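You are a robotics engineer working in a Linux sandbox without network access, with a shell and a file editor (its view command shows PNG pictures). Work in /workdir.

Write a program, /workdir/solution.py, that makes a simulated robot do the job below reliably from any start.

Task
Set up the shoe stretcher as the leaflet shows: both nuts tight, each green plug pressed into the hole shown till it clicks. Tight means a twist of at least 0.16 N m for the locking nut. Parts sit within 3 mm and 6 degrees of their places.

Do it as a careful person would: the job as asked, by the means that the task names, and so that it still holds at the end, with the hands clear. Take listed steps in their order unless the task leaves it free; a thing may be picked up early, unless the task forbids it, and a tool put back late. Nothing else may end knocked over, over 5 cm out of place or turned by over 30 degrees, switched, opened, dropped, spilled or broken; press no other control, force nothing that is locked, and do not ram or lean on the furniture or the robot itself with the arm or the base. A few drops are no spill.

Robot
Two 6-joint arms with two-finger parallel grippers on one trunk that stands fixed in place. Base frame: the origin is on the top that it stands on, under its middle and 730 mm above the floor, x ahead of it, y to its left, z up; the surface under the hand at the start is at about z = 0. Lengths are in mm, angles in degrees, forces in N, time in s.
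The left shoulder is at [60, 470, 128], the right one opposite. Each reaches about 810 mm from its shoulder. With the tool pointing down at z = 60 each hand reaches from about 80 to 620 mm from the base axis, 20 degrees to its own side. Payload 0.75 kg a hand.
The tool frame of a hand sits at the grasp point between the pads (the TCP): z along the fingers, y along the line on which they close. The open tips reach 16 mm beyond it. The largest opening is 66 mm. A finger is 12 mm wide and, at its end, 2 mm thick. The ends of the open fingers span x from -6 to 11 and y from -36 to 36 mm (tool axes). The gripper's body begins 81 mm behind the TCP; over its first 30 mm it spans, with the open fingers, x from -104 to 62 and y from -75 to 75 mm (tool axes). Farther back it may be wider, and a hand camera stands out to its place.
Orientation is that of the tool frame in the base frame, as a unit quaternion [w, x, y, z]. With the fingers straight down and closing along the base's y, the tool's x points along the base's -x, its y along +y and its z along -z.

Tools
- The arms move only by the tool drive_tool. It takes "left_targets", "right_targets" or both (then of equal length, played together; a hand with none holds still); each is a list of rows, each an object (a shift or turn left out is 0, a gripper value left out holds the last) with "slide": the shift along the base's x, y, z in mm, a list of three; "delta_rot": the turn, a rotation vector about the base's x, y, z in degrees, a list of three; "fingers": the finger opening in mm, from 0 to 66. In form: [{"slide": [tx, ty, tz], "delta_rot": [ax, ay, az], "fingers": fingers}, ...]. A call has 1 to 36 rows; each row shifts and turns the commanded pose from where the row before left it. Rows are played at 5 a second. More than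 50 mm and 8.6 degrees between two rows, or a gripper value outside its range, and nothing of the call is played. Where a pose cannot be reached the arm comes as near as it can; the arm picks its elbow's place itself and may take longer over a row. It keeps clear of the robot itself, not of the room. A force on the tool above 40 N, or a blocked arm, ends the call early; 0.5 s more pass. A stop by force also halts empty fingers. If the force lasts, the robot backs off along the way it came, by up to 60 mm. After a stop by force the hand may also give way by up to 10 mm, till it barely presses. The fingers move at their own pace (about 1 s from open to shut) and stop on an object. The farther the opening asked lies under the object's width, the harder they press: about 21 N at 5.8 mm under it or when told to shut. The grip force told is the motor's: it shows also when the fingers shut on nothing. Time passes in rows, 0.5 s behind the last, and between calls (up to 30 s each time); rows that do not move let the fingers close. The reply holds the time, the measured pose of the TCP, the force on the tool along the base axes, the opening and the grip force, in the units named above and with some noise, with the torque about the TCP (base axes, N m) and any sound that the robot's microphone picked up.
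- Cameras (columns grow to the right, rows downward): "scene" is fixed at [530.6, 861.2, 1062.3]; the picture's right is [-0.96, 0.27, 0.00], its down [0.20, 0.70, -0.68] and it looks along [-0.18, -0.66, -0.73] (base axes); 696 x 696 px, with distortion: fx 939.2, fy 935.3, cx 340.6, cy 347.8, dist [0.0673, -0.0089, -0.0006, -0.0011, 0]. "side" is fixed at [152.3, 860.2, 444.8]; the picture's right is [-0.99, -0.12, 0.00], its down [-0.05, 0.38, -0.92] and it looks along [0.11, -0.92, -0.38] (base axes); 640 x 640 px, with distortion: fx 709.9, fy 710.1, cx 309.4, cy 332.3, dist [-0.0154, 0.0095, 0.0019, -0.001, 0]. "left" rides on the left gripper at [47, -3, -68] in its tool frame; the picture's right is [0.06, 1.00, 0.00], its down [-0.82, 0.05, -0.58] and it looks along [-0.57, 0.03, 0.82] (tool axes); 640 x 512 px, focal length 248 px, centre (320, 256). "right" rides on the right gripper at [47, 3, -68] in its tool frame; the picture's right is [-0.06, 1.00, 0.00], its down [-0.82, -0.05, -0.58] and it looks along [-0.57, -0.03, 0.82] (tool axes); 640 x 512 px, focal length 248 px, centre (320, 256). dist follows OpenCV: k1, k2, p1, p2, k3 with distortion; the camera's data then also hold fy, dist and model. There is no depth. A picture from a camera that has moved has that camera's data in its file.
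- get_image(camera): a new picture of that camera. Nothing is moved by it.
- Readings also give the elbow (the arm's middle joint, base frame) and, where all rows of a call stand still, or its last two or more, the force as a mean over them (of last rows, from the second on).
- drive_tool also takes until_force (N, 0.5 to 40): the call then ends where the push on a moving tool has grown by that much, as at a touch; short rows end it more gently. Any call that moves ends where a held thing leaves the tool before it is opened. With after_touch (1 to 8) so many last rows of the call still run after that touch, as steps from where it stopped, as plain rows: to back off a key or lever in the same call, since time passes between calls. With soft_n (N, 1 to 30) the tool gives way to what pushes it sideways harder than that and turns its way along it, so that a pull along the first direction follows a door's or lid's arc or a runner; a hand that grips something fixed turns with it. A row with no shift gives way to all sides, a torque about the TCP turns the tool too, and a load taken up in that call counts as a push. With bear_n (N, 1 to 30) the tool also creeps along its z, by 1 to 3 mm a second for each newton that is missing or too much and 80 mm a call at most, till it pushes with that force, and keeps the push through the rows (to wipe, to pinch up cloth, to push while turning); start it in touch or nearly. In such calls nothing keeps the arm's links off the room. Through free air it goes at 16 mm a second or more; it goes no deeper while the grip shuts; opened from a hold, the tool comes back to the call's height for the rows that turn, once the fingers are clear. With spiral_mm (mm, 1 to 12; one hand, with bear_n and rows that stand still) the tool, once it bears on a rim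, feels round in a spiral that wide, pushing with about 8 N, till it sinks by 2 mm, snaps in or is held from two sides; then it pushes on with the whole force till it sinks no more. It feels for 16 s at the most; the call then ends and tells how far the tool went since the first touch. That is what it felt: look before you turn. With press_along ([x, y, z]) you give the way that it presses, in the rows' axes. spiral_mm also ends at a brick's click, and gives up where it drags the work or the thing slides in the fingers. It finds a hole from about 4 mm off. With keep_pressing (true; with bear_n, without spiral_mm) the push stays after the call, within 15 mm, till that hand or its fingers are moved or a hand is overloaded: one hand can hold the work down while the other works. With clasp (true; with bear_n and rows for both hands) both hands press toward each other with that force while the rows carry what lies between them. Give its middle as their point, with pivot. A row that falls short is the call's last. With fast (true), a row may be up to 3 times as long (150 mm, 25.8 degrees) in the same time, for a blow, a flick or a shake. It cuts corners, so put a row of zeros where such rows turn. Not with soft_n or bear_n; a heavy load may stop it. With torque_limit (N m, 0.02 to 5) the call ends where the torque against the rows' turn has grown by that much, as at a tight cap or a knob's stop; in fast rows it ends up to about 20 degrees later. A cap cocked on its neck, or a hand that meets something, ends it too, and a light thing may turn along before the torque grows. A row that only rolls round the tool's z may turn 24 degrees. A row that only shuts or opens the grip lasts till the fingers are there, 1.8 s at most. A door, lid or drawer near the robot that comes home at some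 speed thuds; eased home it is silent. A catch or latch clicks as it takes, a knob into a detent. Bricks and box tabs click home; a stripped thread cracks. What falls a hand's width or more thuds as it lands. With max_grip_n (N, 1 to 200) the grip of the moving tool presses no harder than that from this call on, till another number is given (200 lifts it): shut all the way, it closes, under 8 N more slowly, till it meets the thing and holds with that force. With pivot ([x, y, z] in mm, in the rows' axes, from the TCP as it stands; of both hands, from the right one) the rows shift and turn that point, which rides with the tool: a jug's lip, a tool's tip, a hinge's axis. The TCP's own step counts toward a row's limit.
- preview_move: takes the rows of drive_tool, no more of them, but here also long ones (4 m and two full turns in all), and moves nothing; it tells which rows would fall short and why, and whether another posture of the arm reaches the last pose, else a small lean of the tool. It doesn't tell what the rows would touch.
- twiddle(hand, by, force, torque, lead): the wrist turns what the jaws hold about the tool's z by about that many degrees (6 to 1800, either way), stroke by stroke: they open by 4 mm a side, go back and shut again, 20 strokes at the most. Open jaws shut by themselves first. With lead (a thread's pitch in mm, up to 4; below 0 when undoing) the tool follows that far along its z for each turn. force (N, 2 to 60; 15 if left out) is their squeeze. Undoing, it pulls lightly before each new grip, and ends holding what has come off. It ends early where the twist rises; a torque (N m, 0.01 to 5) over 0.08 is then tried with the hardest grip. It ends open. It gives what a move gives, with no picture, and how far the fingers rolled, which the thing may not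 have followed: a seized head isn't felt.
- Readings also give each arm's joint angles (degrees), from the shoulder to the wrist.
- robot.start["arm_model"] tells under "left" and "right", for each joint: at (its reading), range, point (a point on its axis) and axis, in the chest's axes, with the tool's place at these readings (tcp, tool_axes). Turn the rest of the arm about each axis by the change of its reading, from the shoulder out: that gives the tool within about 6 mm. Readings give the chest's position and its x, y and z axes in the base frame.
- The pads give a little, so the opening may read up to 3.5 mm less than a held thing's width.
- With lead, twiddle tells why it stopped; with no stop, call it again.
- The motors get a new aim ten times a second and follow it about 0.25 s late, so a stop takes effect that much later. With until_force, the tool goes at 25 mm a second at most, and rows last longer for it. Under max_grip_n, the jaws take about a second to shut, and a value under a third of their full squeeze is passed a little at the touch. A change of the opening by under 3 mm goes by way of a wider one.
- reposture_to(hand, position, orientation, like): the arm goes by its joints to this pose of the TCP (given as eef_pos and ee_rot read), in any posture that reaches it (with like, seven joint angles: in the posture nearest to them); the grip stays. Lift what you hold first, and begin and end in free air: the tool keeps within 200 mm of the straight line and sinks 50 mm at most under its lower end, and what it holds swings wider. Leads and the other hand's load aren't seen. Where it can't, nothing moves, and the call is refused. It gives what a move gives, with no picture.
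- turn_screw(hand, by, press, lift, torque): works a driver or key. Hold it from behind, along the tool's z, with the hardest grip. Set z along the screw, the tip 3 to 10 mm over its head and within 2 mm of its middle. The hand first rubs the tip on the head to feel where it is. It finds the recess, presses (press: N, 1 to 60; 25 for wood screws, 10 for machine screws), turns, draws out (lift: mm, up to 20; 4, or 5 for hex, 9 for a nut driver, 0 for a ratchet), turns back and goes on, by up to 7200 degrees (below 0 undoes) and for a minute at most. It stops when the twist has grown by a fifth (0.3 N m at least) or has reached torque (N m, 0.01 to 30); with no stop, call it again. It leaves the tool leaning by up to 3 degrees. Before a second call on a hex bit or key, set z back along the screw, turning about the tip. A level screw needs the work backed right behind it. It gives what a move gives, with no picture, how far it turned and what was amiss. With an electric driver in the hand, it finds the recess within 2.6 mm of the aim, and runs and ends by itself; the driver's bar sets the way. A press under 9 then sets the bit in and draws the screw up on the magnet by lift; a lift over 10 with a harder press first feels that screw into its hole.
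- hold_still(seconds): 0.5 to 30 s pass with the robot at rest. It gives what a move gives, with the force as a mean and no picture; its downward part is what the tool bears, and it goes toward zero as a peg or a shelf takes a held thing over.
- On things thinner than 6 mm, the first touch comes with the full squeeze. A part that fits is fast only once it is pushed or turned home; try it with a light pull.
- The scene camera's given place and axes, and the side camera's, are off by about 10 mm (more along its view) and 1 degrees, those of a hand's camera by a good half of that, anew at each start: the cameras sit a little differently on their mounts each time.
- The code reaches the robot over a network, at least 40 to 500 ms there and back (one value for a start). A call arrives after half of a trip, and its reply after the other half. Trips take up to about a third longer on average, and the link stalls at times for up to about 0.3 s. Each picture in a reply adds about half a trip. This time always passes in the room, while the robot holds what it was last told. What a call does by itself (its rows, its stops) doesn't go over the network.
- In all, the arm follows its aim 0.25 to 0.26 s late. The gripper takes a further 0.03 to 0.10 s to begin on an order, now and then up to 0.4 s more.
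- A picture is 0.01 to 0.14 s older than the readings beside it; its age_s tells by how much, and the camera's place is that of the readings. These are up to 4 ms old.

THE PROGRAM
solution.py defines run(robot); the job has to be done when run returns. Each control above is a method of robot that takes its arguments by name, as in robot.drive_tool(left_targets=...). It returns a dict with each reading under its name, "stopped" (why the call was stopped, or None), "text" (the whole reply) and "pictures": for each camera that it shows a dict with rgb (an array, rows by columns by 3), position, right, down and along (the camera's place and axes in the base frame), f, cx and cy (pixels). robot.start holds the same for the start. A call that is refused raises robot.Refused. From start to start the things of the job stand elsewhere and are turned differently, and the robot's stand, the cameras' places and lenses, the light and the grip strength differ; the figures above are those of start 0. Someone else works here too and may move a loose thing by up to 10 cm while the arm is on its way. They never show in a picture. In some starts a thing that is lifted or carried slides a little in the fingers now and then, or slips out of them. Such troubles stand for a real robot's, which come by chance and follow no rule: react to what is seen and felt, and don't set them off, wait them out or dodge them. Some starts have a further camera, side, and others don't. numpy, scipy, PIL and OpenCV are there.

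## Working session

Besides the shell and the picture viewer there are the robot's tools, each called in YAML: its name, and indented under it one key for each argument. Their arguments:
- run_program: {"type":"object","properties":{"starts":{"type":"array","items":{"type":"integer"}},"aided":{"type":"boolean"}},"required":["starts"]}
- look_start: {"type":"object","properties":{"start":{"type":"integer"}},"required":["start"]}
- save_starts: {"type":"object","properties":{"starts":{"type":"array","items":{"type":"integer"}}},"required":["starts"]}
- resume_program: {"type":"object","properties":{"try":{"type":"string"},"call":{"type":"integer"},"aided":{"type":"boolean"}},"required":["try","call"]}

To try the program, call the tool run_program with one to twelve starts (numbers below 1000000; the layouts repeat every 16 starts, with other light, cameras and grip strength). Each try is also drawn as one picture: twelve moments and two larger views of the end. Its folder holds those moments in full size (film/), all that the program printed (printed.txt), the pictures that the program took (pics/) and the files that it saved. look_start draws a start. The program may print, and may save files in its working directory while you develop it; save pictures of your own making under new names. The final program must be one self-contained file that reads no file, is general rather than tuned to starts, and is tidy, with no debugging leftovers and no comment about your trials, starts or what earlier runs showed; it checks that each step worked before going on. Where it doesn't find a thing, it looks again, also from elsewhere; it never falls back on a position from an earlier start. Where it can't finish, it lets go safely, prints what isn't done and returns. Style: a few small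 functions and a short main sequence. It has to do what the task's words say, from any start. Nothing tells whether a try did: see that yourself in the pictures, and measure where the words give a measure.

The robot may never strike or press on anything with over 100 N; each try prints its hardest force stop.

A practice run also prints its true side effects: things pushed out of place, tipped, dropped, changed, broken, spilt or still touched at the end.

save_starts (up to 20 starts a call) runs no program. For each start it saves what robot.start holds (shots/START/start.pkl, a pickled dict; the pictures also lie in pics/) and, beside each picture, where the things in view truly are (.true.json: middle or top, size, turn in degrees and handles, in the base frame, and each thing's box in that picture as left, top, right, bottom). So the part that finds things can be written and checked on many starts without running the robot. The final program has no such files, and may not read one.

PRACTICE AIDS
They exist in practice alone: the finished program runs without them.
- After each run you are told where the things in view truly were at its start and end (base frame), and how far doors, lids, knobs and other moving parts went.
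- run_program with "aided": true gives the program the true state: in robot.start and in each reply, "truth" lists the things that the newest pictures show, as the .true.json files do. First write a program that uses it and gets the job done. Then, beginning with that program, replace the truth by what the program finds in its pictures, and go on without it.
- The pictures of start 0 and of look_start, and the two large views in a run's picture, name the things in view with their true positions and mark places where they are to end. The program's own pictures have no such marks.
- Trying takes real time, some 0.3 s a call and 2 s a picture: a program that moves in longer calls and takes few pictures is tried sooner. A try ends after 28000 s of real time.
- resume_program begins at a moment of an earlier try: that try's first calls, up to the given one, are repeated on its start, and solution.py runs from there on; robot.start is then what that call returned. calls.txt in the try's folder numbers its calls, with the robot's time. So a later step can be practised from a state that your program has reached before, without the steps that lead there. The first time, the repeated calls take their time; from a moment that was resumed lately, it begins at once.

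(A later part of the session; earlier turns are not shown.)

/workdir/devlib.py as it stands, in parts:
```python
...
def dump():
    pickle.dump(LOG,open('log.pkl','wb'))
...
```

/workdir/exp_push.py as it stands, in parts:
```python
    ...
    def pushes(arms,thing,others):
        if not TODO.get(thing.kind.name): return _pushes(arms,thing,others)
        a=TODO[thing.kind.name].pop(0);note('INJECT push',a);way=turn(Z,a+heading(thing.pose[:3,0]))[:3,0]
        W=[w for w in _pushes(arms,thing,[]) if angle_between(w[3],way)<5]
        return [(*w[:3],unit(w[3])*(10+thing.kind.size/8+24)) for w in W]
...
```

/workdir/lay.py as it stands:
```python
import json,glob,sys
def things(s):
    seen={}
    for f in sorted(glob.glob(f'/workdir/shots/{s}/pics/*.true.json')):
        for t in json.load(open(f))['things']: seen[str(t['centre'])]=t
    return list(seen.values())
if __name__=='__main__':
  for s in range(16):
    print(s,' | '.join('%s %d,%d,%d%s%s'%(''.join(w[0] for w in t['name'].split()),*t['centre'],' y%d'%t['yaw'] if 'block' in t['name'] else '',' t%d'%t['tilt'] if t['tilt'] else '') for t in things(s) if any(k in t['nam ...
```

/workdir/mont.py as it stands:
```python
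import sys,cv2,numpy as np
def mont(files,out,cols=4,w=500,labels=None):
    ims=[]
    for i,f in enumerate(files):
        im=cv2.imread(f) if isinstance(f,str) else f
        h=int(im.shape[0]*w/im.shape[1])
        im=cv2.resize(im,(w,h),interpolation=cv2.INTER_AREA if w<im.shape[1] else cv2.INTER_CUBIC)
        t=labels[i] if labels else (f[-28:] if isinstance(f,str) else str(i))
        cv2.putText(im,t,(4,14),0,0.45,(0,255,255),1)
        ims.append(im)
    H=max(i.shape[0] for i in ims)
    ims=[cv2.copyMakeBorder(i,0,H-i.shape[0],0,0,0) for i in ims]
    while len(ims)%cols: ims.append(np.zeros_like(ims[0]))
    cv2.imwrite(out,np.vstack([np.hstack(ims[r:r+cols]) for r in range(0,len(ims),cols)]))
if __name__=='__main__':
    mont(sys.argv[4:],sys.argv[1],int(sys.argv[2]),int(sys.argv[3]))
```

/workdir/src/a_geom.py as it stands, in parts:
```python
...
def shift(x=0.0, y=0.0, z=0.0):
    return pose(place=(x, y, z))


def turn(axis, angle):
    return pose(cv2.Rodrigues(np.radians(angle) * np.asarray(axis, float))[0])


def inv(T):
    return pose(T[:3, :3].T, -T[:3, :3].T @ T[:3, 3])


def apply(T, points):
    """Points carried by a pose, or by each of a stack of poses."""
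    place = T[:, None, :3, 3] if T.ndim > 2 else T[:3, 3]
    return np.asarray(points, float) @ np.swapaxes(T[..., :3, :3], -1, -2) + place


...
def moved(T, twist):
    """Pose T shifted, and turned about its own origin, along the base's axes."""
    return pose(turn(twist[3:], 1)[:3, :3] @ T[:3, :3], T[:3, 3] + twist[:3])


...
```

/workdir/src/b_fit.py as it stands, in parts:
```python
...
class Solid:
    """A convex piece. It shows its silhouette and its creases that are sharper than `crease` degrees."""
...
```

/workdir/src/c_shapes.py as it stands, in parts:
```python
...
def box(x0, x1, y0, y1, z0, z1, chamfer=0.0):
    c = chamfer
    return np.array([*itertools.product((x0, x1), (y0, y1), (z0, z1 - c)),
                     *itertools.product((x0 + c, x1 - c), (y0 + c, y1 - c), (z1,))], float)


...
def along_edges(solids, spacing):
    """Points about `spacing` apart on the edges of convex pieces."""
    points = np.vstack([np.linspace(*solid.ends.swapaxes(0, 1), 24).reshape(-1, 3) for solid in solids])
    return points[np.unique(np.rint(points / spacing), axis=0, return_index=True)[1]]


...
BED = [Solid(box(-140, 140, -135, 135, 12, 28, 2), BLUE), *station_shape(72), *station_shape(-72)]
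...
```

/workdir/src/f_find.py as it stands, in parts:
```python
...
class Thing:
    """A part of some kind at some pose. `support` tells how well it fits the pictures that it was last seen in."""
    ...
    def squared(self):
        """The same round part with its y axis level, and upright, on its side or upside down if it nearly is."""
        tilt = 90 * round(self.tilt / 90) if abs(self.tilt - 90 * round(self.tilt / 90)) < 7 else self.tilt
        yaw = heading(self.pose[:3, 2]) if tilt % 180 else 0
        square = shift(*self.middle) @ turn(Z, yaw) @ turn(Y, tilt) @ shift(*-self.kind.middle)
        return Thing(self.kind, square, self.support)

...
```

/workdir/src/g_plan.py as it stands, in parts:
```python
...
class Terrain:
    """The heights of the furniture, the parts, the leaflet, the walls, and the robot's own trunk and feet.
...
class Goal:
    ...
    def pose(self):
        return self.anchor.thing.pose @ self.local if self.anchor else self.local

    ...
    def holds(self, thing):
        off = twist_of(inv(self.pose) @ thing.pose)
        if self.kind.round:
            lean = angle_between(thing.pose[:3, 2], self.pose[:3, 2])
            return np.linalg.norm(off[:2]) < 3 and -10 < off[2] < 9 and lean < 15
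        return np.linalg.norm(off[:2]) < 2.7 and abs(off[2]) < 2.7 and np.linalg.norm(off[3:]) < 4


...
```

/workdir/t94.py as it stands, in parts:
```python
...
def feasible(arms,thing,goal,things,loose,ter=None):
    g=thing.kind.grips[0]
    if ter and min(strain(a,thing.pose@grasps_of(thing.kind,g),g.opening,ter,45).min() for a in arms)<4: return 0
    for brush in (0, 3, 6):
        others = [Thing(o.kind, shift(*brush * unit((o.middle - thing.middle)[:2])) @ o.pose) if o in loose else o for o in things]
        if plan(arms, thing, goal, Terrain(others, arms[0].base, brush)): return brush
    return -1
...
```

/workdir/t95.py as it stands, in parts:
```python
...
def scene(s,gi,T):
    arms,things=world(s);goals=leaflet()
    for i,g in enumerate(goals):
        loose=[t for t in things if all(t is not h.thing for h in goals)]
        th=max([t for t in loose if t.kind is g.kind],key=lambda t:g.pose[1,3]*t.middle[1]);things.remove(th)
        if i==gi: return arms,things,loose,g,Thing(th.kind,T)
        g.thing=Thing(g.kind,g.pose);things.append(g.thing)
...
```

View /workdir/tmp/a.png

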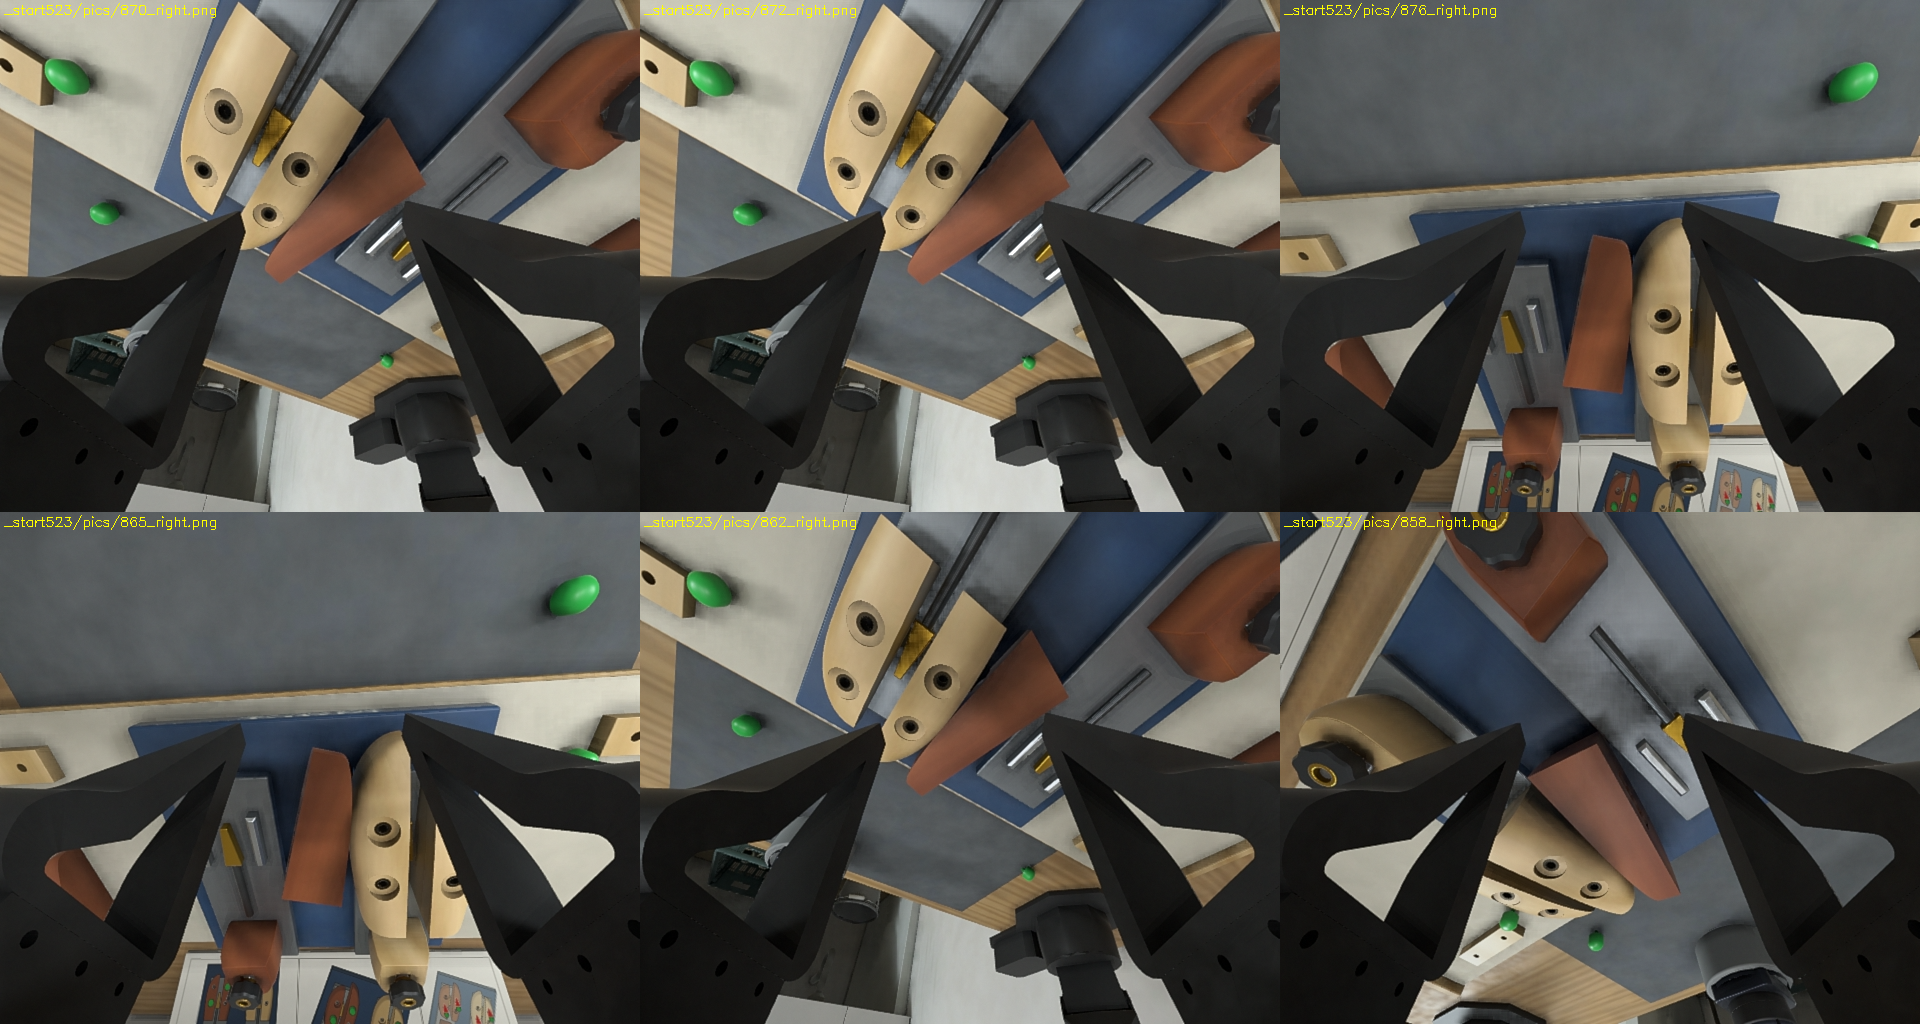

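```bash
cd /workdir && cat t94.py t95.py exp_push.py; cat devlog.py
```

```text
# Monte Carlo: things displaced like 'someone' does -> can they be gripped? failures are pickled
from dv import *
from t42 import world
def feasible(arms,thing,goal,things,loose,ter=None):
    g=thing.kind.grips[0]
    if ter and min(strain(a,thing.pose@grasps_of(thing.kind,g),g.opening,ter,45).min() for a in arms)<4: return 0
    for brush in (0, 3, 6):
        others = [Thing(o.kind, shift(*brush * unit((o.middle - thing.middle)[:2])) @ o.pose) if o in loose else o for o in things]
        if plan(arms, thing, goal, Terrain(others, arms[0].base, brush)): return brush
    return -1
if __name__=='__main__':
  rng=np.random.default_rng(int(sys.argv[1]));stat={};fails=[];N=int(sys.argv[2])
  for s in range(16):
    arms,things=world(s);goals=leaflet();t0=time.process_time();out=''
    for gi,g in enumerate(goals):
        loose=[t for t in things if all(t is not h.thing for h in goals)]
        th=max([t for t in loose if t.kind is g.kind],key=lambda t:g.pose[1,3]*t.middle[1]);things.remove(th)
        ter=Terrain(things,arms[0].base);near=cv2.dilate(ter.heights[0],disc(2))
        for n in range(N):
            for _ in range(200):
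                d=rng.uniform(28,100);a=rng.uniform(0,6.28);place=np.r_[th.middle[:2]+d*np.array([np.cos(a),np.sin(a)]),0]
                if th.kind is PLUGS: T=PLUGS.resting(turn(Y,rng.choice([180,180,45,63,90,112,126,150]))[:3,2],rng.uniform(0,360),place)
                else: T=th.kind.resting(Z,heading(th.pose[:3,0])+rng.normal()*7,place)
                P=apply(T,th.kind.skin);c=cells_of(P);h0=ter.heights[0][cells_of(place)]
                if h0<20 and (near[c]<=h0+P[:,2]+.1).all() and (ter.heights[0][c]==h0).mean()>.7: break
            else: continue
            t=Thing(th.kind,shift(z=h0)@T);t=t.squared() if t.kind.round else t;m=feasible(arms,t,g,things,loose,ter)
            key=th.kind.name.split()[-2] if 'block' in th.kind.name else th.kind.name
            stat.setdefault(key,[]).append(m)
            if m<0: out+=' [%s %s t%.0f]'%(key,t.middle.round(),t.tilt);fails.append((s,gi,t.pose))
        g.thing=Thing(g.kind,g.pose);things.append(g.thing)
    print(s,'%.0fs'%(time.process_time()-t0),out,flush=True)
  print({k:(len(v),[v.count(x) for x in (-1,0,3,6)]) for k,v in stat.items()})
  pickle.dump(fails,open('tmp/fails%s.pkl'%sys.argv[1],'wb'))
from dv import *
from t42 import world
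from t94 import feasible
def scene(s,gi,T):
    arms,things=world(s);goals=leaflet()
    for i,g in enumerate(goals):
        loose=[t for t in things if all(t is not h.thing for h in goals)]
        th=max([t for t in loose if t.kind is g.kind],key=lambda t:g.pose[1,3]*t.middle[1]);things.remove(th)
        if i==gi: return arms,things,loose,g,Thing(th.kind,T)
        g.thing=Thing(g.kind,g.pose);things.append(g.thing)
if __name__=='__main__':
  F=sum((pickle.load(open(f,'rb')) for f in sorted(glob.glob('tmp/fails*.pkl'))),[])
  for k,(s,gi,T) in list(enumerate(F))[int(sys.argv[1])::2]:
    arms,things,loose,g,t=scene(s,gi,T);m=feasible(arms,t,g,things,loose);out='%d %d %s %s t%.0f h%.0f: '%(k,s,t.kind.name,t.middle.round(),t.tilt,heading(t.pose[:3,2 if t.kind.round else 0]))
    if m>=0: print(out,'grip',PLANNED[4],'brush',m,'%.0f'%PLANNED[0]);continue
    t0=time.process_time();c,arm,tool,stroke=min(pushes(arms,t,things),key=lambda p:p[0],default=(np.inf,)*4);t0=time.process_time()-t0
    print(out,'NO PUSH' if c==np.inf else 'push %.0f %s -> %d'%(c,stroke.round(),feasible(arms,Thing(t.kind,shift(*(stroke-unit(stroke)*(10+t.kind.size/8)))@t.pose),g,things,loose)),'%.0fs'%t0,flush=True)
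CAP=3000
S=int(os.getcwd().split('start')[-1]) if 'start' in os.getcwd() else -1
_leaflet=leaflet;_next=next_move;_pushes=pushes
if S in (134,135):
    def leaflet(): return _leaflet()[4:8]
    for i,k in enumerate(PALE_BLOCKS[1:]+DARK_BLOCKS[1:]): k.grips=[k.grips[3+(i+i//2+S)%2]];k.grips[0].cost=0
if S in (137,138,140):
    CAP=1500
    def leaflet(): return _leaflet()[4:8] if S!=138 else _leaflet()[:4]
    def tighten(b,g): pass
    TODO={137:{'long pale toe block':[90],'long dark toe block':[0],'short dark toe block':[180]},
          140:{'long pale toe block':[180],'short pale toe block':[90],'long dark toe block':[270]},
          138:{'pale heel block':[270],'dark heel block':[180,0],'locking nut':[90,270]}}[S]
    def next_move(bench,thing,goal,loose): return None if TODO.get(thing.kind.name) else _next(bench,thing,goal,loose)
    def pushes(arms,thing,others):
        if not TODO.get(thing.kind.name): return _pushes(arms,thing,others)
        a=TODO[thing.kind.name].pop(0);note('INJECT push',a);way=turn(Z,a+heading(thing.pose[:3,0]))[:3,0]
        W=[w for w in _pushes(arms,thing,[]) if angle_between(w[3],way)<5]
        return [(*w[:3],unit(w[3])*(10+thing.kind.size/8+24)) for w in W]
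if S in (139,141,142):
    CAP=1500
    def run(robot):
        robot=Spy(robot);bench=Bench(robot);bench.calibrate();bench.survey();global pushes
        for p in [t.middle for t in bench.things if t.kind is PLUGS]:
            for n in range(8):
                try:
                    thing=min([t for t in bench.things if t.kind is PLUGS],key=lambda t:np.linalg.norm(t.middle-p));bench.inspect(thing);p=thing.middle
                    g=Goal(PLUGS,shift(-60,np.sign(p[1])*180,12));m=next_move(bench,thing,g,list(bench.things));note('PLUG',p.round(),round(thing.tilt),round(heading(thing.pose[:3,2])),bool(m))
                    if m and n>1: break
                    def toward(arms,thing,others):
                        ter=bench.terrain(thing);sk=apply(thing.pose,PLUGS.skin)
                        return [(w[0]*.1+ter.room(sk+14*Z+w[3]).mean(),*w[1:]) for w in _pushes(arms,thing,others)]
                    pushes=toward if m else _pushes
                    push(bench,thing);recover(bench);bench.survey()
                except Trouble as t: note('  TROUBLE',t);recover(bench);bench.survey()
        stand_clear(bench)


import os, pickle, time, traceback
np.set_printoptions(precision=2, suppress=True, linewidth=200)
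PARTS={'long pale':(140,-1),'short pale':(120,1),'long dark':(140,1),'short dark':(120,-1)}
SPY=[];NPIC=[0]
def note(*a):
    print(*a,file=open('log.txt','a'))
def looked(arm,picture,fit,before):
    NPIC[0]+=1
    moving=abs(arm.angles-arm.before_picture).max()
    if fit.support<.6 or moving>.3 or np.linalg.norm(difference(before,picture.camera)[:3])>3: note('      look#%d %s sup %.2f n %d'%(NPIC[0],arm.name,fit.support,fit.count),difference(before,picture.camera).round(1),'moving %.2f'%moving)
    pickle.dump(dict(n=NPIC[0],hand=arm.name,gain=arm.gain,camera=picture.camera,mount=arm.mount,opening=arm.opening,tool=arm.tool,angles=arm.angles,held=arm.held and (arm.held.kind.name,arm.held.pose),truth=SPY[0].truth,bed=SPY[0].bed,call=SPY[0].n,images=SPY[0].images,support=fit.support),open('looks.pkl','ab'))
def truth_bed(truth):
    t=[t for t in truth if 'bed' in t['name']]
    return shift(t[0]['centre'][0],t[0]['centre'][1],0)@turn(Z,t[0]['yaw']+90) if t else None
def versus(thing):
    S=SPY[0]
    if not S.truth: return ''
    P=apply(thing.pose,thing.kind.skin);c=apply(thing.pose,(thing.kind.skin.min(0)+thing.kind.skin.max(0))/2)
    C=[(apply(inv(S.bed),t['centre'])-c,t) for t in S.truth if thing.kind.name in t['name']]
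    if not C: return '| unseen'
    d,t=min(C,key=lambda x:np.linalg.norm(x[0]))
    return '| true %s t%d'%(d.round(1),t['tilt'])+(' y%d'%t['yaw'] if 'plug' not in t['name'] else '')
def tell(pre,old,new):
    note(pre,'#%d %s sup %.2f at %s t%.0f d %s'%(NPIC[0],new.kind.name,new.support,new.pose[:3,3].round(1),new.tilt,(difference(old.pose,new.pose) if not new.kind.round else new.middle-old.middle).round(1)),versus(new))
def tell_held(arm,picture,goal,held):
    T=picture.camera@inv(arm.mount)@held.pose
    note('    #%d held sup %.2f d %s off %s'%(NPIC[0],held.support,difference(arm.held.pose,held.pose).round(1),difference(goal.pose,T).round(1)),versus(Thing(held.kind,T)))
def state(a):
    r=a.reply;return 'open %.1f grip %.1f F %s'%(a.opening,r[a.name+'_grasp_force'],np.array(r[a.name+'_force']))
class Spy:
    def __init__(m,robot):
        m.r=robot;m.start=robot.start;m.Refused=robot.Refused;m.truth=robot.start.get('truth');m.n=0;m.t=0;m.images=0;m.bed=m.truth and truth_bed(m.truth);SPY[:]=[m]
    def __getattr__(m,name):
        def call(**k):
            m.n+=1
            try: r=getattr(m.r,name)(**k)
            except m.Refused as e: note('   REFUSED',name,e);raise
            m.t=r.get('time_s',m.t)
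            if m.t>CAP or os.path.exists('/workdir/STOP'): raise TimeoutError('dev cap')
            if name=='get_image':
                m.truth=r.get('truth');m.images+=1
                if m.truth and truth_bed(m.truth) is not None: m.bed=truth_bed(m.truth)
            else:
                extra=' | '.join(l for l in r['text'].split('\n') if l.strip() and not l.startswith(('left_','right_','time_s','chest','left joints allow','right joints allow','stops so far')))
                if extra: note('   [%d %s t%.0f] %s'%(m.n,name,r.get('time_s',0),extra[:200]))
            return r
        return call

CAP=2300;RESUME=None;UNTIL=99
def checkpoint(bench,goals):
    th=lambda t:(t.kind.name,t.pose,t.support)
    d=dict(arms=[{a:b for a,b in vars(arm).items() if a not in('robot','chain','held')} for arm in bench.arms],things=[th(t) for t in bench.things],busy=bench.arms.index(bench.busy),bed=bench.landmarks is BED,lost=bench.lost and th(bench.lost),
           goals=[[i for i,t in enumerate(bench.things) if t is g.thing] for g in goals],state=[(g.done,g.turned) for g in goals],n=SPY[0].n,truthbed=SPY[0].bed)
    pickle.dump(d,open('check%d.pkl'%SPY[0].n,'wb'));note('CHECK call',SPY[0].n,'cpu %.0f'%time.process_time())
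def dev_resume(robot):
    d=pickle.load(open(RESUME,'rb'));K={k.name:k for f in FAMILIES for k in f};bench=Bench.__new__(Bench);bench.arms=[];robot.n=d['n'];robot.bed=d['truthbed']
    for a in d['arms']:
        arm=Arm.__new__(Arm);vars(arm).update(a,robot=robot,chain=Chain(a['side']),held=None);bench.arms.append(arm)
    mk=lambda n,T,s:Thing(K[n],T,s)
    bench.things=[mk(*t) for t in d['things']];bench.busy=bench.arms[d['busy']];bench.lost=d['lost'] and mk(*d['lost']);bench.landmarks=BED if d['bed'] else BED+BOARD;bench.scatter=np.array([30,30,25,0]);bench.random=np.random.default_rng(1);goals=leaflet()
    for g,i,st in zip(goals,d['goals'],d['state']): g.thing=bench.things[i[0]] if i else None;g.done,g.turned=st
    dev_work(bench,goals)
def dev_work(bench,goals):
    achieve(bench,goals[:UNTIL]);review(bench,goals[:UNTIL]);achieve(bench,goals[:UNTIL]);stand_clear(bench)
```

```bash
cd /workdir && cat t42.py | head -20; cat > t100.py <<'EOF'
# Monte Carlo: parts dropped near their goals (quasi-static settle) -> can they be gripped / pushed?
from dv import *
from t42 import world
from t94 import feasible
from t95 import scene
from scipy.optimize import minimize
def surface(solid,sp=4):
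    return along_edges([solid],sp)
FIX=[(p.planes,np.vstack([np.linspace(*p.ends.swapaxes(0,1),70).reshape(-1,3)])) for p in BED+[Solid(box(-155,155,-420,420,-20,12)),Solid(box(-900,900,-900,900,-50,0))]]
FIX=[(pl,P[np.unique(np.rint(P/3),axis=0,return_index=True)[1]]) for pl,P in FIX]
def moved_planes(pl,T):
    n=pl[:,:3]@T[:3,:3].T;return np.c_[n,pl[:,3]-n@T[:3,3]]
def com(kind):
    h=ConvexHull(kind.body.points);P=h.points[h.simplices];c=h.points.mean(0);v=abs(np.linalg.det(P-c));return ((P.sum(1)+c)/4*v[:,None]).sum(0)/v.sum()
def settle(kind,T,things):
    c=com(kind);obst=FIX+[(moved_planes(t.kind.body.planes,t.pose),apply(t.pose,t.kind.skin)) for t in things]
    S=kind.skin-c;own=[moved_planes(p.planes,shift(*-c)) for p in kind.shape if p.planes is not None];T=T@shift(*c);R=np.linalg.norm(S,axis=1).max()
    I=np.linalg.inv(np.eye(3)*(S**2).sum(1).mean()-S.T@S/len(S))
    def contacts(T,slack=0):
        P=apply(T,S);out=[]
        for pl,Q in obst:
            if (pl[:,:3]@T[:3,3]+pl[:,3]).max()>R: continue
            D=P@pl[:,:3].T+pl[:,3];d=D.max(1);i=np.flatnonzero(d<slack);i=i[np.argsort(d[i])[:40]]
            out+=[(P[j],pl[D[j].argmax(),:3],d[j]) for j in i]
            Q=Q[np.linalg.norm(Q-T[:3,3],axis=1)<R+1]
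            for o in own if len(Q) else ():
                w=moved_planes(o,T);D=Q@w[:,:3].T+w[:,3];d=D.max(1);i=np.flatnonzero(d<slack);i=i[np.argsort(d[i])[:20]]
                out+=[(Q[j],-w[D[j].argmax(),:3],d[j]) for j in i]
        return out
    from scipy.optimize import nnls
    while contacts(T): T=shift(z=3)@T
    for it in range(260):
        C=contacts(T,1.5);v=np.r_[0,0,-1.,0,0,0];W=np.eye(6);W[3:,3:]=T[:3,:3]@I@T[:3,:3].T
        if C:
            J=np.array([np.r_[n,np.cross(p-T[:3,3],n)] for p,n,d in C]);d=np.array([x[2] for x in C])
            A=J@W@J.T+1e-3*np.eye(len(J));b=J@v+np.where(d>0,d,.4*d);L=np.linalg.cholesky(A)
            lam=nnls(L.T,-np.linalg.solve(L,b),maxiter=5000)[0];v=v+W@J.T@lam
        T=moved(T,np.r_[v[:3],np.degrees(v[3:])])
        if abs(v[2])<.004: break
    return T@shift(*-c)
if __name__=='__main__':
  rng=np.random.default_rng(int(sys.argv[1]));out=[]
  for n in range(int(sys.argv[2])):
    s=int(rng.choice([0,2,4,7,11]));gi=n%12
    arms,things,loose,g,t=scene(s,gi,np.eye(4));k=g.kind;m=apply(g.pose,k.middle)
    R=pose(Rotation.random(random_state=rng).as_matrix()) if k.round else turn(Z,rng.normal()*12)@turn(X,rng.uniform(-110,110))@turn(Y,rng.normal()*10)
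    T=shift(*m+np.r_[rng.normal(size=2)*((25,30) if k.round or gi<2 else (12,30)),10])@R@shift(*-k.middle)
    T=settle(k,T,things);t=Thing(k,T);t=t.squared() if k.round else t
    r=9 if g.holds(t) else feasible(arms,t,g,things,loose,Terrain(things,arms[0].base));out.append((s,gi,t.pose,r))
    if r<0: print(n,s,gi,k.name,t.middle.round(),'t%.0f'%t.tilt,'up',t.pose[2,:3].round(1),'pushes',len(list(pushes(arms,t,things))),flush=True)
    pickle.dump(out,open('tmp/drops%s.pkl'%sys.argv[1],'wb'))
  print([(gi,sum(o[1]==gi and o[3]<0 for o in out),sum(o[1]==gi for o in out)) for gi in range(12)])
EOF
(timeout 560 python3 t100.py 1 180 > o0.txt 2>&1 &  timeout 560 python3 t100.py 2 180 > o1.txt 2>&1; wait); cat o0.txt o1.txt
```

```text
# Monte Carlo: things displaced by up to 100 mm -> can they be gripped?
from dv import *
from lay import things as layout
def truth_bed(truth):
    t=[t for t in truth if 'bed' in t['name']]
    return shift(t[0]['centre'][0],t[0]['centre'][1],0)@turn(Z,t[0]['yaw']+90)
class R_:
    Refused=KeyError
    def reposture_to(s,**k): raise KeyError
def world(s):
    R=R_();R.start=pickle.load(open(f'shots/{s}/start.pkl','rb'));L=layout(s);bed=truth_bed(L)
    arms=[Arm(R,'left',1),Arm(R,'right',-1)]
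    for a in arms: a.base=inv(bed)
    things=[]
    for t in L:
        if t['name'] in KINDS:
            k=KINDS[t['name']];T=true_pose(t,bed)
            if t['tilt']==139: t['tilt']=168;T[0,3]=179
            if k.round and t['tilt']>5: T=k.resting(turn(Y,t['tilt'])[:3,2],np.random.RandomState(s).uniform(0,360),np.r_[T[:2,3],FLOOR[cells_of(T[:3,3])]])
            things.append(Thing(k,T))
0 4 0 pale heel block [174.  87.  34.] t82 up [-1.   0.1  0.1] pushes 0
1 4 1 dark heel block [125. -49.  65.] t93 up [-0.  -1.  -0.1] pushes 8
5 11 5 short pale toe block [-25. 147.  50.] t29 up [-0.2 -0.5  0.9] pushes 0
7 0 7 short dark toe block [ -51. -120.   57.] t60 up [-0.  -0.9  0.5] pushes 6
8 11 8 plug [-54. -71.  82.] t125 up [-0.8  0.  -0.6] pushes 12
11 2 11 plug [-9. 17. 36.] t162 up [-0.3  0.  -0.9] pushes 7
12 7 0 pale heel block [89. 10. 57.] t76 up [-0.  -1.   0.2] pushes 12
13 4 1 dark heel block [  98. -136.   49.] t29 up [0.  0.5 0.9] pushes 3
15 11 3 locking nut [121.   4.  34.] t180 up [-0.  0. -1.] pushes 61
17 7 5 short pale toe block [-49.  86.  73.] t25 up [0.  0.4 0.9] pushes 4
18 7 6 long dark toe block [-65. -49.  69.] t69 up [ 0.2 -0.9  0.4] pushes 9
19 11 7 short dark toe block [ -63. -100.   76.] t41 up [ 0.1 -0.6  0.8] pushes 2
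20 4 8 plug [-17. -18.  38.] t90 up [-1.  0.  0.] pushes 8
24 2 0 pale heel block [104.  37.  65.] t93 up [-0.   1.  -0.1] pushes 8
27 2 3 locking nut [168.  80.  14.] t43 up [-0.7  0.   0.7] pushes 6
29 2 5 short pale toe block [-66. 132.  51.] t63 up [0.2 0.9 0.5] pushes 0
30 7 6 long dark toe block [-29.  -9.  43.] t138 up [ 0.  -0.7 -0.7] pushes 0
31 2 7 short dark toe block [-66. -98.  67.] t82 up [-0.   1.   0.1] pushes 12
35 2 11 plug [-36.  12.  37.] t117 up [-0.9  0.  -0.4] pushes 24
36 4 0 pale heel block [ 90. 100.  65.] t93 up [-0.  -1.  -0.1] pushes 12
37 0 1 dark heel block [  84. -112.   65.] t85 up [ 0.  -1.   0.1] pushes 8
40 0 4 long pale toe block [-37.  25.  59.] t62 up [ 0.  -0.9  0.5] pushes 4
41 2 5 short pale toe block [-50.  95.  61.] t147 up [ 0.1 -0.5 -0.8] pushes 4
46 11 10 plug [-54.  72.  83.] t90 up [-1.  0.  0.] pushes 8
47 4 11 plug [-28.  14.  38.] t90 up [-1.  0.  0.] pushes 8
48 2 0 pale heel block [100. 101.  65.] t93 up [-0.   1.  -0.1] pushes 8
49 11 1 dark heel block [114.  -6.  54.] t15 up [-0.  -0.3  1. ] pushes 9
51 4 3 locking nut [ 90. 127.  34.] t180 up [-0.  0. -1.] pushes 32
52 0 4 long pale toe block [-78.  23.  57.] t62 up [-0.  -0.9  0.5] pushes 16
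53 0 5 short pale toe block [-94.  90.  54.] t150 up [ 0.4 -0.3 -0.9] pushes 2
55 0 7 short dark toe block [ -45. -159.   26.] t143 up [ 0.1  0.6 -0.8] pushes 4
56 11 8 plug [ -29. -129.   40.] t39 up [-0.6  0.   0.8] pushes 8
58 7 10 plug [-56. 128.  38.] t90 up [-1.  0.  0.] pushes 4
59 2 11 plug [-19.  18.  37.] t90 up [-1.  0.  0.] pushes 7
60 4 0 pale heel block [ 96. 148.  42.] t31 up [-0.1 -0.5  0.9] pushes 3
61 0 1 dark heel block [115.  -5.  54.] t14 up [-0.  -0.2  1. ] pushes 8
66 7 6 long dark toe block [-47. -85.  77.] t47 up [-0.2 -0.7  0.7] pushes 6
68 7 8 plug [ -12. -147.   21.] t90 up [-1.  0.  0.] pushes 8
69 7 9 plug [-93. -19.  37.] t90 up [-1.  0.  0.] pushes 15
70 4 10 plug [-109.  115.   38.] t90 up [-1.  0.  0.] pushes 16
72 0 0 pale heel block [166.  64.  39.] t90 up [-1.  -0.2 -0. ] pushes 0
76 11 4 long pale toe block [-48.  19.  61.] t70 up [ 0.1 -0.9  0.3] pushes 0
77 2 5 short pale toe block [-43. 128.  53.] t62 up [-0.1  0.9  0.5] pushes 1
78 2 6 long dark toe block [-71. -24.  57.] t60 up [-0.   0.9  0.5] pushes 12
79 11 7 short dark toe block [-45. -99.  64.] t115 up [ 0.   0.9 -0.4] pushes 4
80 4 8 plug [-23. -15.  38.] t90 up [-1.  0.  0.] pushes 8
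81 2 9 plug [-121.  -83.   37.] t120 up [-0.9  0.  -0.5] pushes 0
84 11 0 pale heel block [120.  99.  65.] t93 up [-0.  -1.  -0.1] pushes 4
89 11 5 short pale toe block [-28. 140.  46.] t54 up [-0.1  0.8  0.6] pushes 2
90 4 6 long dark toe block [-51. -54.  71.] t48 up [-0.  -0.7  0.7] pushes 1
95 4 11 plug [-32. -12.  37.] t120 up [-0.9  0.  -0.5] pushes 15
96 7 0 pale heel block [165.  61.  39.] t88 up [-1.   0.3  0. ] pushes 0
97 7 1 dark heel block [ 118. -100.   70.] t73 up [ 0.  -1.   0.3] pushes 8
99 2 3 locking nut [104.  25.  43.] t90 up [-1.  0.  0.] pushes 10
100 2 4 long pale toe block [-56. 116.  59.] t59 up [-0.1  0.8  0.5] pushes 6
103 4 7 short dark toe block [-34. -96.  71.] t60 up [0.  0.9 0.5] pushes 2
106 7 10 plug [-69. 127.  38.] t90 up [-1.  0.  0.] pushes 8
107 2 11 plug [-77.  -2.  38.] t90 up [-1.  0.  0.] pushes 88
108 11 0 pale heel block [64. 41. 71.] t36 up [-0.   0.6  0.8] pushes 8
109 7 1 dark heel block [ 84. -36.  72.] t55 up [0.1 0.8 0.6] pushes 8
110 4 2 locking nut [ 47. -58.  50.] t161 up [-0.3  0.  -0.9] pushes 6
111 2 3 locking nut [41. 91. 46.] t180 up [-0.  0. -1.] pushes 25
113 4 5 short pale toe block [-69.  87.  60.] t161 up [ 0.2 -0.3 -0.9] pushes 8
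114 11 6 long dark toe block [-65. -16.  56.] t65 up [0.  0.9 0.4] pushes 12
118 2 10 plug [-39. 129.  37.] t120 up [-0.9  0.  -0.5] pushes 4
119 0 11 plug [-35.  73.  88.] t76 up [-1.   0.   0.2] pushes 22
121 0 1 dark heel block [120. -34.  65.] t93 up [-0.  -1.  -0.1] pushes 8
124 2 4 long pale toe block [-81.  10.  42.] t143 up [ 0.1  0.6 -0.8] pushes 12
125 11 5 short pale toe block [-50.  86.  73.] t24 up [0.  0.4 0.9] pushes 0
127 11 7 short dark toe block [-67. -86.  73.] t22 up [ 0.  -0.4  0.9] pushes 1
128 11 8 plug [  -9. -125.   37.] t90 up [-1.  0.  0.] pushes 2
130 2 10 plug [-96.  72.  72.] t120 up [-0.9  0.  -0.5] pushes 26
131 7 11 plug [-64.  16.  37.] t90 up [-1.  0.  0.] pushes 4
132 4 0 pale heel block [173.  51.  30.] t94 up [-0.8  0.5 -0.1] pushes 3
133 4 1 dark heel block [  93. -104.   65.] t93 up [-0.   1.  -0.1] pushes 8
136 2 4 long pale toe block [-68.  36.  72.] t30 up [-0.   0.5  0.9] pushes 16
137 0 5 short pale toe block [-54. 142.  45.] t59 up [0.1 0.9 0.5] pushes 4
139 2 7 short dark toe block [ -43. -159.   26.] t143 up [ 0.1  0.6 -0.8] pushes 6
141 0 9 plug [-124.  -32.   37.] t90 up [-1.  0.  0.] pushes 24
143 4 11 plug [55. 44. 50.] t90 up [-1.  0.  0.] pushes 32
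144 4 0 pale heel block [ 80. 146.  44.] t40 up [-0.1 -0.6  0.8] pushes 2
145 7 1 dark heel block [  60. -104.   65.] t93 up [-0.   1.  -0.1] pushes 8
148 7 4 long pale toe block [-59.  23.  57.] t61 up [-0.  -0.9  0.5] pushes 12
149 11 5 short pale toe block [-53. 142.  37.] t149 up [ 0.3  0.4 -0.9] pushes 0
151 2 7 short dark toe block [ -51. -160.   26.] t143 up [ 0.1  0.6 -0.8] pushes 4
152 2 8 plug [ -85. -124.   37.] t121 up [-0.9  0.  -0.5] pushes 6
154 0 10 plug [-79. 145.  21.] t90 up [-1.  0.  0.] pushes 12
155 4 11 plug [-43.  16.  37.] t121 up [-0.9  0.  -0.5] pushes 4
157 2 1 dark heel block [ 98. -37.  60.] t0 up [ 0. -0.  1.] pushes 10
158 7 2 locking nut [ 42. -95.  46.] t180 up [-0.  0. -1.] pushes 14
161 11 5 short pale toe block [-61.  86.  73.] t21 up [0.  0.4 0.9] pushes 0
163 2 7 short dark toe block [ -23. -154.   25.] t165 up [ 0.2  0.2 -1. ] pushes 4
164 7 8 plug [ -12. -124.   37.] t90 up [-1.  0.  0.] pushes 0
166 7 10 plug [-92. 123.  37.] t121 up [-0.9  0.  -0.5] pushes 19
167 4 11 plug [-97.  14.  38.] t90 up [-1.  0.  0.] pushes 34
168 7 0 pale heel block [ 65. 104.  65.] t93 up [-0.   1.  -0.1] pushes 12
171 4 3 locking nut [115. 110.  55.] t90 up [-1.  0.  0.] pushes 14
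172 2 4 long pale toe block [-57.  52.  66.] t96 up [-0.   1.  -0.1] pushes 28
173 4 5 short pale toe block [-46. 121.  50.] t172 up [-0.1 -0.1 -1. ] pushes 0
174 11 6 long dark toe block [-53. -10.  42.] t143 up [ 0.1 -0.6 -0.8] pushes 14
175 7 7 short dark toe block [ -66. -154.   45.] t34 up [-0.1  0.6  0.8] pushes 4
177 7 9 plug [-70.  -6.  37.] t90 up [-1.  0.  0.] pushes 58
179 7 11 plug [-55.  15.  37.] t137 up [-0.7  0.  -0.7] pushes 4
[(0, 13, 15), (1, 11, 15), (2, 2, 15), (3, 6, 15), (4, 8, 15), (5, 13, 15), (6, 7, 15), (7, 11, 15), (8, 8, 15), (9, 4, 15), (10, 8, 15), (11, 12, 15)]
0 11 0 pale heel block [170. 125.  33.] t68 up [-0.5  0.8  0.4] pushes 0
1 2 1 dark heel block [ 82. -37.  66.] t110 up [-0.  -0.9 -0.3] pushes 12
5 2 5 short pale toe block [-38. 133.  50.] t63 up [-0.2  0.9  0.5] pushes 0
6 4 6 long dark toe block [-66. -11.  60.] t28 up [ 0.1 -0.5  0.9] pushes 8
8 7 8 plug [-120.  -89.   37.] t120 up [-0.9  0.  -0.5] pushes 0
11 0 11 plug [-2. 20. 36.] t164 up [-0.3  0.  -1. ] pushes 0
12 0 0 pale heel block [ 79. 146.  43.] t36 up [-0.1 -0.6  0.8] pushes 5
13 4 1 dark heel block [ 75. -36.  66.] t110 up [-0.  -0.9 -0.3] pushes 8
14 0 2 locking nut [ 127. -103.   55.] t90 up [-1.  0.  0.] pushes 16
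17 0 5 short pale toe block [-20. 140.  46.] t62 up [-0.1  0.9  0.5] pushes 2
18 11 6 long dark toe block [-71.  -9.  41.] t150 up [ 0.1 -0.5 -0.9] pushes 10
20 11 8 plug [-16. -72.  90.] t146 up [-0.6  0.  -0.8] pushes 10
24 4 0 pale heel block [ 90. 105.  65.] t93 up [-0.   1.  -0.1] pushes 8
27 7 3 locking nut [ 89. 106.  55.] t104 up [-1.   0.  -0.2] pushes 2
28 4 4 long pale toe block [-56.  10.  42.] t143 up [ 0.1  0.6 -0.8] pushes 16
29 2 5 short pale toe block [-74.  91.  73.] t16 up [0.1 0.3 1. ] pushes 2
30 2 6 long dark toe block [-59. -24.  57.] t60 up [-0.   0.9  0.5] pushes 12
31 0 7 short dark toe block [ -44. -166.   27.] t127 up [ 0.1  0.8 -0.6] pushes 4
32 7 8 plug [ 19. -91.  50.] t90 up [-1.  0.  0.] pushes 3
33 0 9 plug [-90. -19.  37.] t90 up [-1.  0.  0.] pushes 16
34 11 10 plug [-79. 147.  21.] t117 up [-0.9  0.  -0.4] pushes 18
36 4 0 pale heel block [174.  96.  30.] t94 up [-0.8  0.5 -0.1] pushes 0
37 4 1 dark heel block [ 123. -100.   65.] t93 up [-0.   1.  -0.1] pushes 8
38 2 2 locking nut [167. -47.  14.] t44 up [-0.7  0.   0.7] pushes 0
39 2 3 locking nut [74. 17. 34.] t180 up [-0.  0. -1.] pushes 44
40 7 4 long pale toe block [-50.  19.  57.] t61 up [ 0.  -0.9  0.5] pushes 10
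41 7 5 short pale toe block [-44. 110.  74.] t49 up [ 0.2 -0.7  0.7] pushes 8
42 0 6 long dark toe block [-76.   7.  54.] t0 up [-0.  0.  1.] pushes 8
43 7 7 short dark toe block [ -54. -140.   48.] t62 up [ 0.1 -0.9  0.5] pushes 0
44 4 8 plug [ -66. -146.   21.] t105 up [-1.   0.  -0.3] pushes 6
45 7 9 plug [-37. -15.  36.] t157 up [-0.4  0.  -0.9] pushes 12
48 4 0 pale heel block [ 87. 107.  65.] t93 up [-0.  -1.  -0.1] pushes 14
50 11 2 locking nut [150. -24.  24.] t135 up [-0.7  0.  -0.7] pushes 2
52 2 4 long pale toe block [-75.  -6.  46.] t94 up [ 0.   1.  -0.1] pushes 12
53 11 5 short pale toe block [-49. 130.  60.] t29 up [-0.  -0.5  0.9] pushes 12
55 11 7 short dark toe block [ -67. -107.   76.] t39 up [ 0.3 -0.6  0.8] pushes 0
56 2 8 plug [-35. -17.  37.] t120 up [-0.9  0.  -0.5] pushes 8
57 4 9 plug [-78. -13.  37.] t90 up [-1.  0.  0.] pushes 16
59 7 11 plug [-25.  14.  37.] t121 up [-0.9  0.  -0.5] pushes 12
60 11 0 pale heel block [104. 107.  72.] t54 up [-0.  -0.8  0.6] pushes 4
64 11 4 long pale toe block [-57.  27.  59.] t60 up [ 0.  -0.9  0.5] pushes 6
65 11 5 short pale toe block [-44. 153.  31.] t90 up [-0.  1.  0.] pushes 0
66 11 6 long dark toe block [-75.   1.  58.] t14 up [ 0.  -0.2  1. ] pushes 12
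67 7 7 short dark toe block [ -49. -128.   60.] t41 up [-0.  -0.7  0.8] pushes 8
70 2 10 plug [-119.   83.   37.] t137 up [-0.7  0.  -0.7] pushes 0
73 4 1 dark heel block [163. -88.  35.] t50 up [-0.6  0.5  0.6] pushes 0
75 11 3 locking nut [49. 55. 55.] t90 up [-1.  0.  0.] pushes 6
76 2 4 long pale toe block [-51.  36.  72.] t37 up [-0.  -0.6  0.8] pushes 20
77 0 5 short pale toe block [-52. 130.  41.] t165 up [ 0.2 -0.2 -1. ] pushes 10
79 0 7 short dark toe block [ -40. -130.   59.] t29 up [0.  0.5 0.9] pushes 8
82 11 10 plug [-99.  73.  72.] t90 up [-1.  0.  0.] pushes 20
83 2 11 plug [-30.  14.  37.] t90 up [-1.  0.  0.] pushes 16
84 2 0 pale heel block [115.  98.  65.] t93 up [-0.  -1.  -0.1] pushes 8
85 4 1 dark heel block [  82. -106.   60.] t0 up [0. 0. 1.] pushes 8
88 0 4 long pale toe block [-59.  42.  65.] t95 up [-0.   1.  -0.1] pushes 32
89 2 5 short pale toe block [-34. 144.  45.] t61 up [0.1 0.9 0.5] pushes 4
91 7 7 short dark toe block [-74. -97.  66.] t93 up [-0.   1.  -0.1] pushes 12
92 11 8 plug [ -30. -147.   24.] t40 up [-0.6  0.   0.8] pushes 14
94 11 10 plug [-121.   85.   37.] t120 up [-0.9  0.  -0.5] pushes 0
96 4 0 pale heel block [86. 39. 65.] t93 up [-0.   1.  -0.1] pushes 7
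97 0 1 dark heel block [ 94. -14.  59.] t66 up [-0.   0.9  0.4] pushes 10
99 7 3 locking nut [67. 39. 55.] t100 up [-1.   0.  -0.2] pushes 6
102 11 6 long dark toe block [-69. -24.  57.] t60 up [-0.   0.9  0.5] pushes 12
103 2 7 short dark toe block [-49. -92.  64.] t102 up [ 0.   1.  -0.2] pushes 4
107 7 11 plug [-2. 20. 38.] t107 up [-1.   0.  -0.3] pushes 1
108 4 0 pale heel block [117.  42.  65.] t93 up [-0.   1.  -0.1] pushes 6
109 4 1 dark heel block [ 59. -99.  65.] t93 up [-0.  -1.  -0.1] pushes 8
111 4 3 locking nut [153.  78.  25.] t36 up [-0.6  0.   0.8] pushes 1
112 4 4 long pale toe block [-86.  15.  47.] t90 up [-0. -1.  0.] pushes 0
114 4 6 long dark toe block [-41. -14.  41.] t169 up [ 0.2 -0.1 -1. ] pushes 8
115 11 7 short dark toe block [-42. -89.  60.] t162 up [ 0.2  0.2 -0.9] pushes 3
120 7 0 pale heel block [130.  92.  65.] t93 up [-0.  -1.  -0.1] pushes 4
121 11 1 dark heel block [  95. -104.   65.] t93 up [-0.   1.  -0.1] pushes 8
125 2 5 short pale toe block [-53. 142.  44.] t58 up [-0.   0.8  0.5] pushes 4
126 2 6 long dark toe block [-66. -58.  72.] t33 up [ 0.  -0.5  0.8] pushes 6
127 11 7 short dark toe block [-46. -86.  73.] t25 up [ 0.  -0.4  0.9] pushes 2
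131 11 11 plug [-10.  13.  37.] t120 up [-0.9  0.  -0.5] pushes 19
137 11 5 short pale toe block [-48. 139.  54.] t30 up [ 0.  -0.5  0.9] pushes 8
138 0 6 long dark toe block [-72.  -8.  47.] t90 up [-0.  1.  0.] pushes 11
139 4 7 short dark toe block [ -46. -149.   49.] t29 up [0.2 0.4 0.9] pushes 0
140 4 8 plug [ -72. -126.   38.] t90 up [-1.  0.  0.] pushes 6
142 0 10 plug [-116.   74.   36.] t164 up [-0.3  0.  -1. ] pushes 0
143 4 11 plug [-28.  17.  38.] t90 up [-1.  0.  0.] pushes 3
144 7 0 pale heel block [114.  13.  59.] t69 up [-0.1 -0.9  0.4] pushes 8
146 0 2 locking nut [ 169. -110.   11.] t152 up [-0.5  0.  -0.9] pushes 19
147 11 3 locking nut [ 98. 107.  55.] t111 up [-0.9  0.  -0.4] pushes 4
148 4 4 long pale toe block [-62.   9.  43.] t138 up [ 0.   0.7 -0.7] pushes 4
149 2 5 short pale toe block [-50. 120.  57.] t60 up [-0.   0.9  0.5] pushes 8
151 11 7 short dark toe block [-45. -86.  73.] t24 up [ 0.  -0.4  0.9] pushes 2
152 2 8 plug [ 34. -90.  50.] t90 up [-1.  0.  0.] pushes 9
154 11 10 plug [-119.   85.   37.] t126 up [-0.8  0.  -0.6] pushes 0
158 11 2 locking nut [ 51. -57.  56.] t61 up [-0.9  0.   0.5] pushes 6
159 11 3 locking nut [119.  37.  55.] t90 up [-1.  0.  0.] pushes 16
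162 4 6 long dark toe block [-57. -10.  41.] t149 up [ 0.1 -0.5 -0.9] pushes 2
163 7 7 short dark toe block [ -35. -154.   44.] t37 up [0.1 0.6 0.8] pushes 4
168 0 0 pale heel block [59. 46. 66.] t99 up [-0.   1.  -0.2] pushes 6
169 2 1 dark heel block [  93. -112.   66.] t111 up [-0.   0.9 -0.4] pushes 8
173 4 5 short pale toe block [-68.  -1.  43.] t168 up [ 0.2  0.1 -1. ] pushes 12
175 2 7 short dark toe block [ -32. -104.   72.] t43 up [ 0.  -0.7  0.7] pushes 8
176 7 8 plug [ -44. -128.   40.] t36 up [-0.6  0.   0.8] pushes 0
179 4 11 plug [-18.  17.  37.] t124 up [-0.8  0.  -0.6] pushes 4
[(0, 12, 15), (1, 9, 15), (2, 5, 15), (3, 7, 15), (4, 8, 15), (5, 12, 15), (6, 10, 15), (7, 13, 15), (8, 9, 15), (9, 3, 15), (10, 6, 15), (11, 7, 15)]
```

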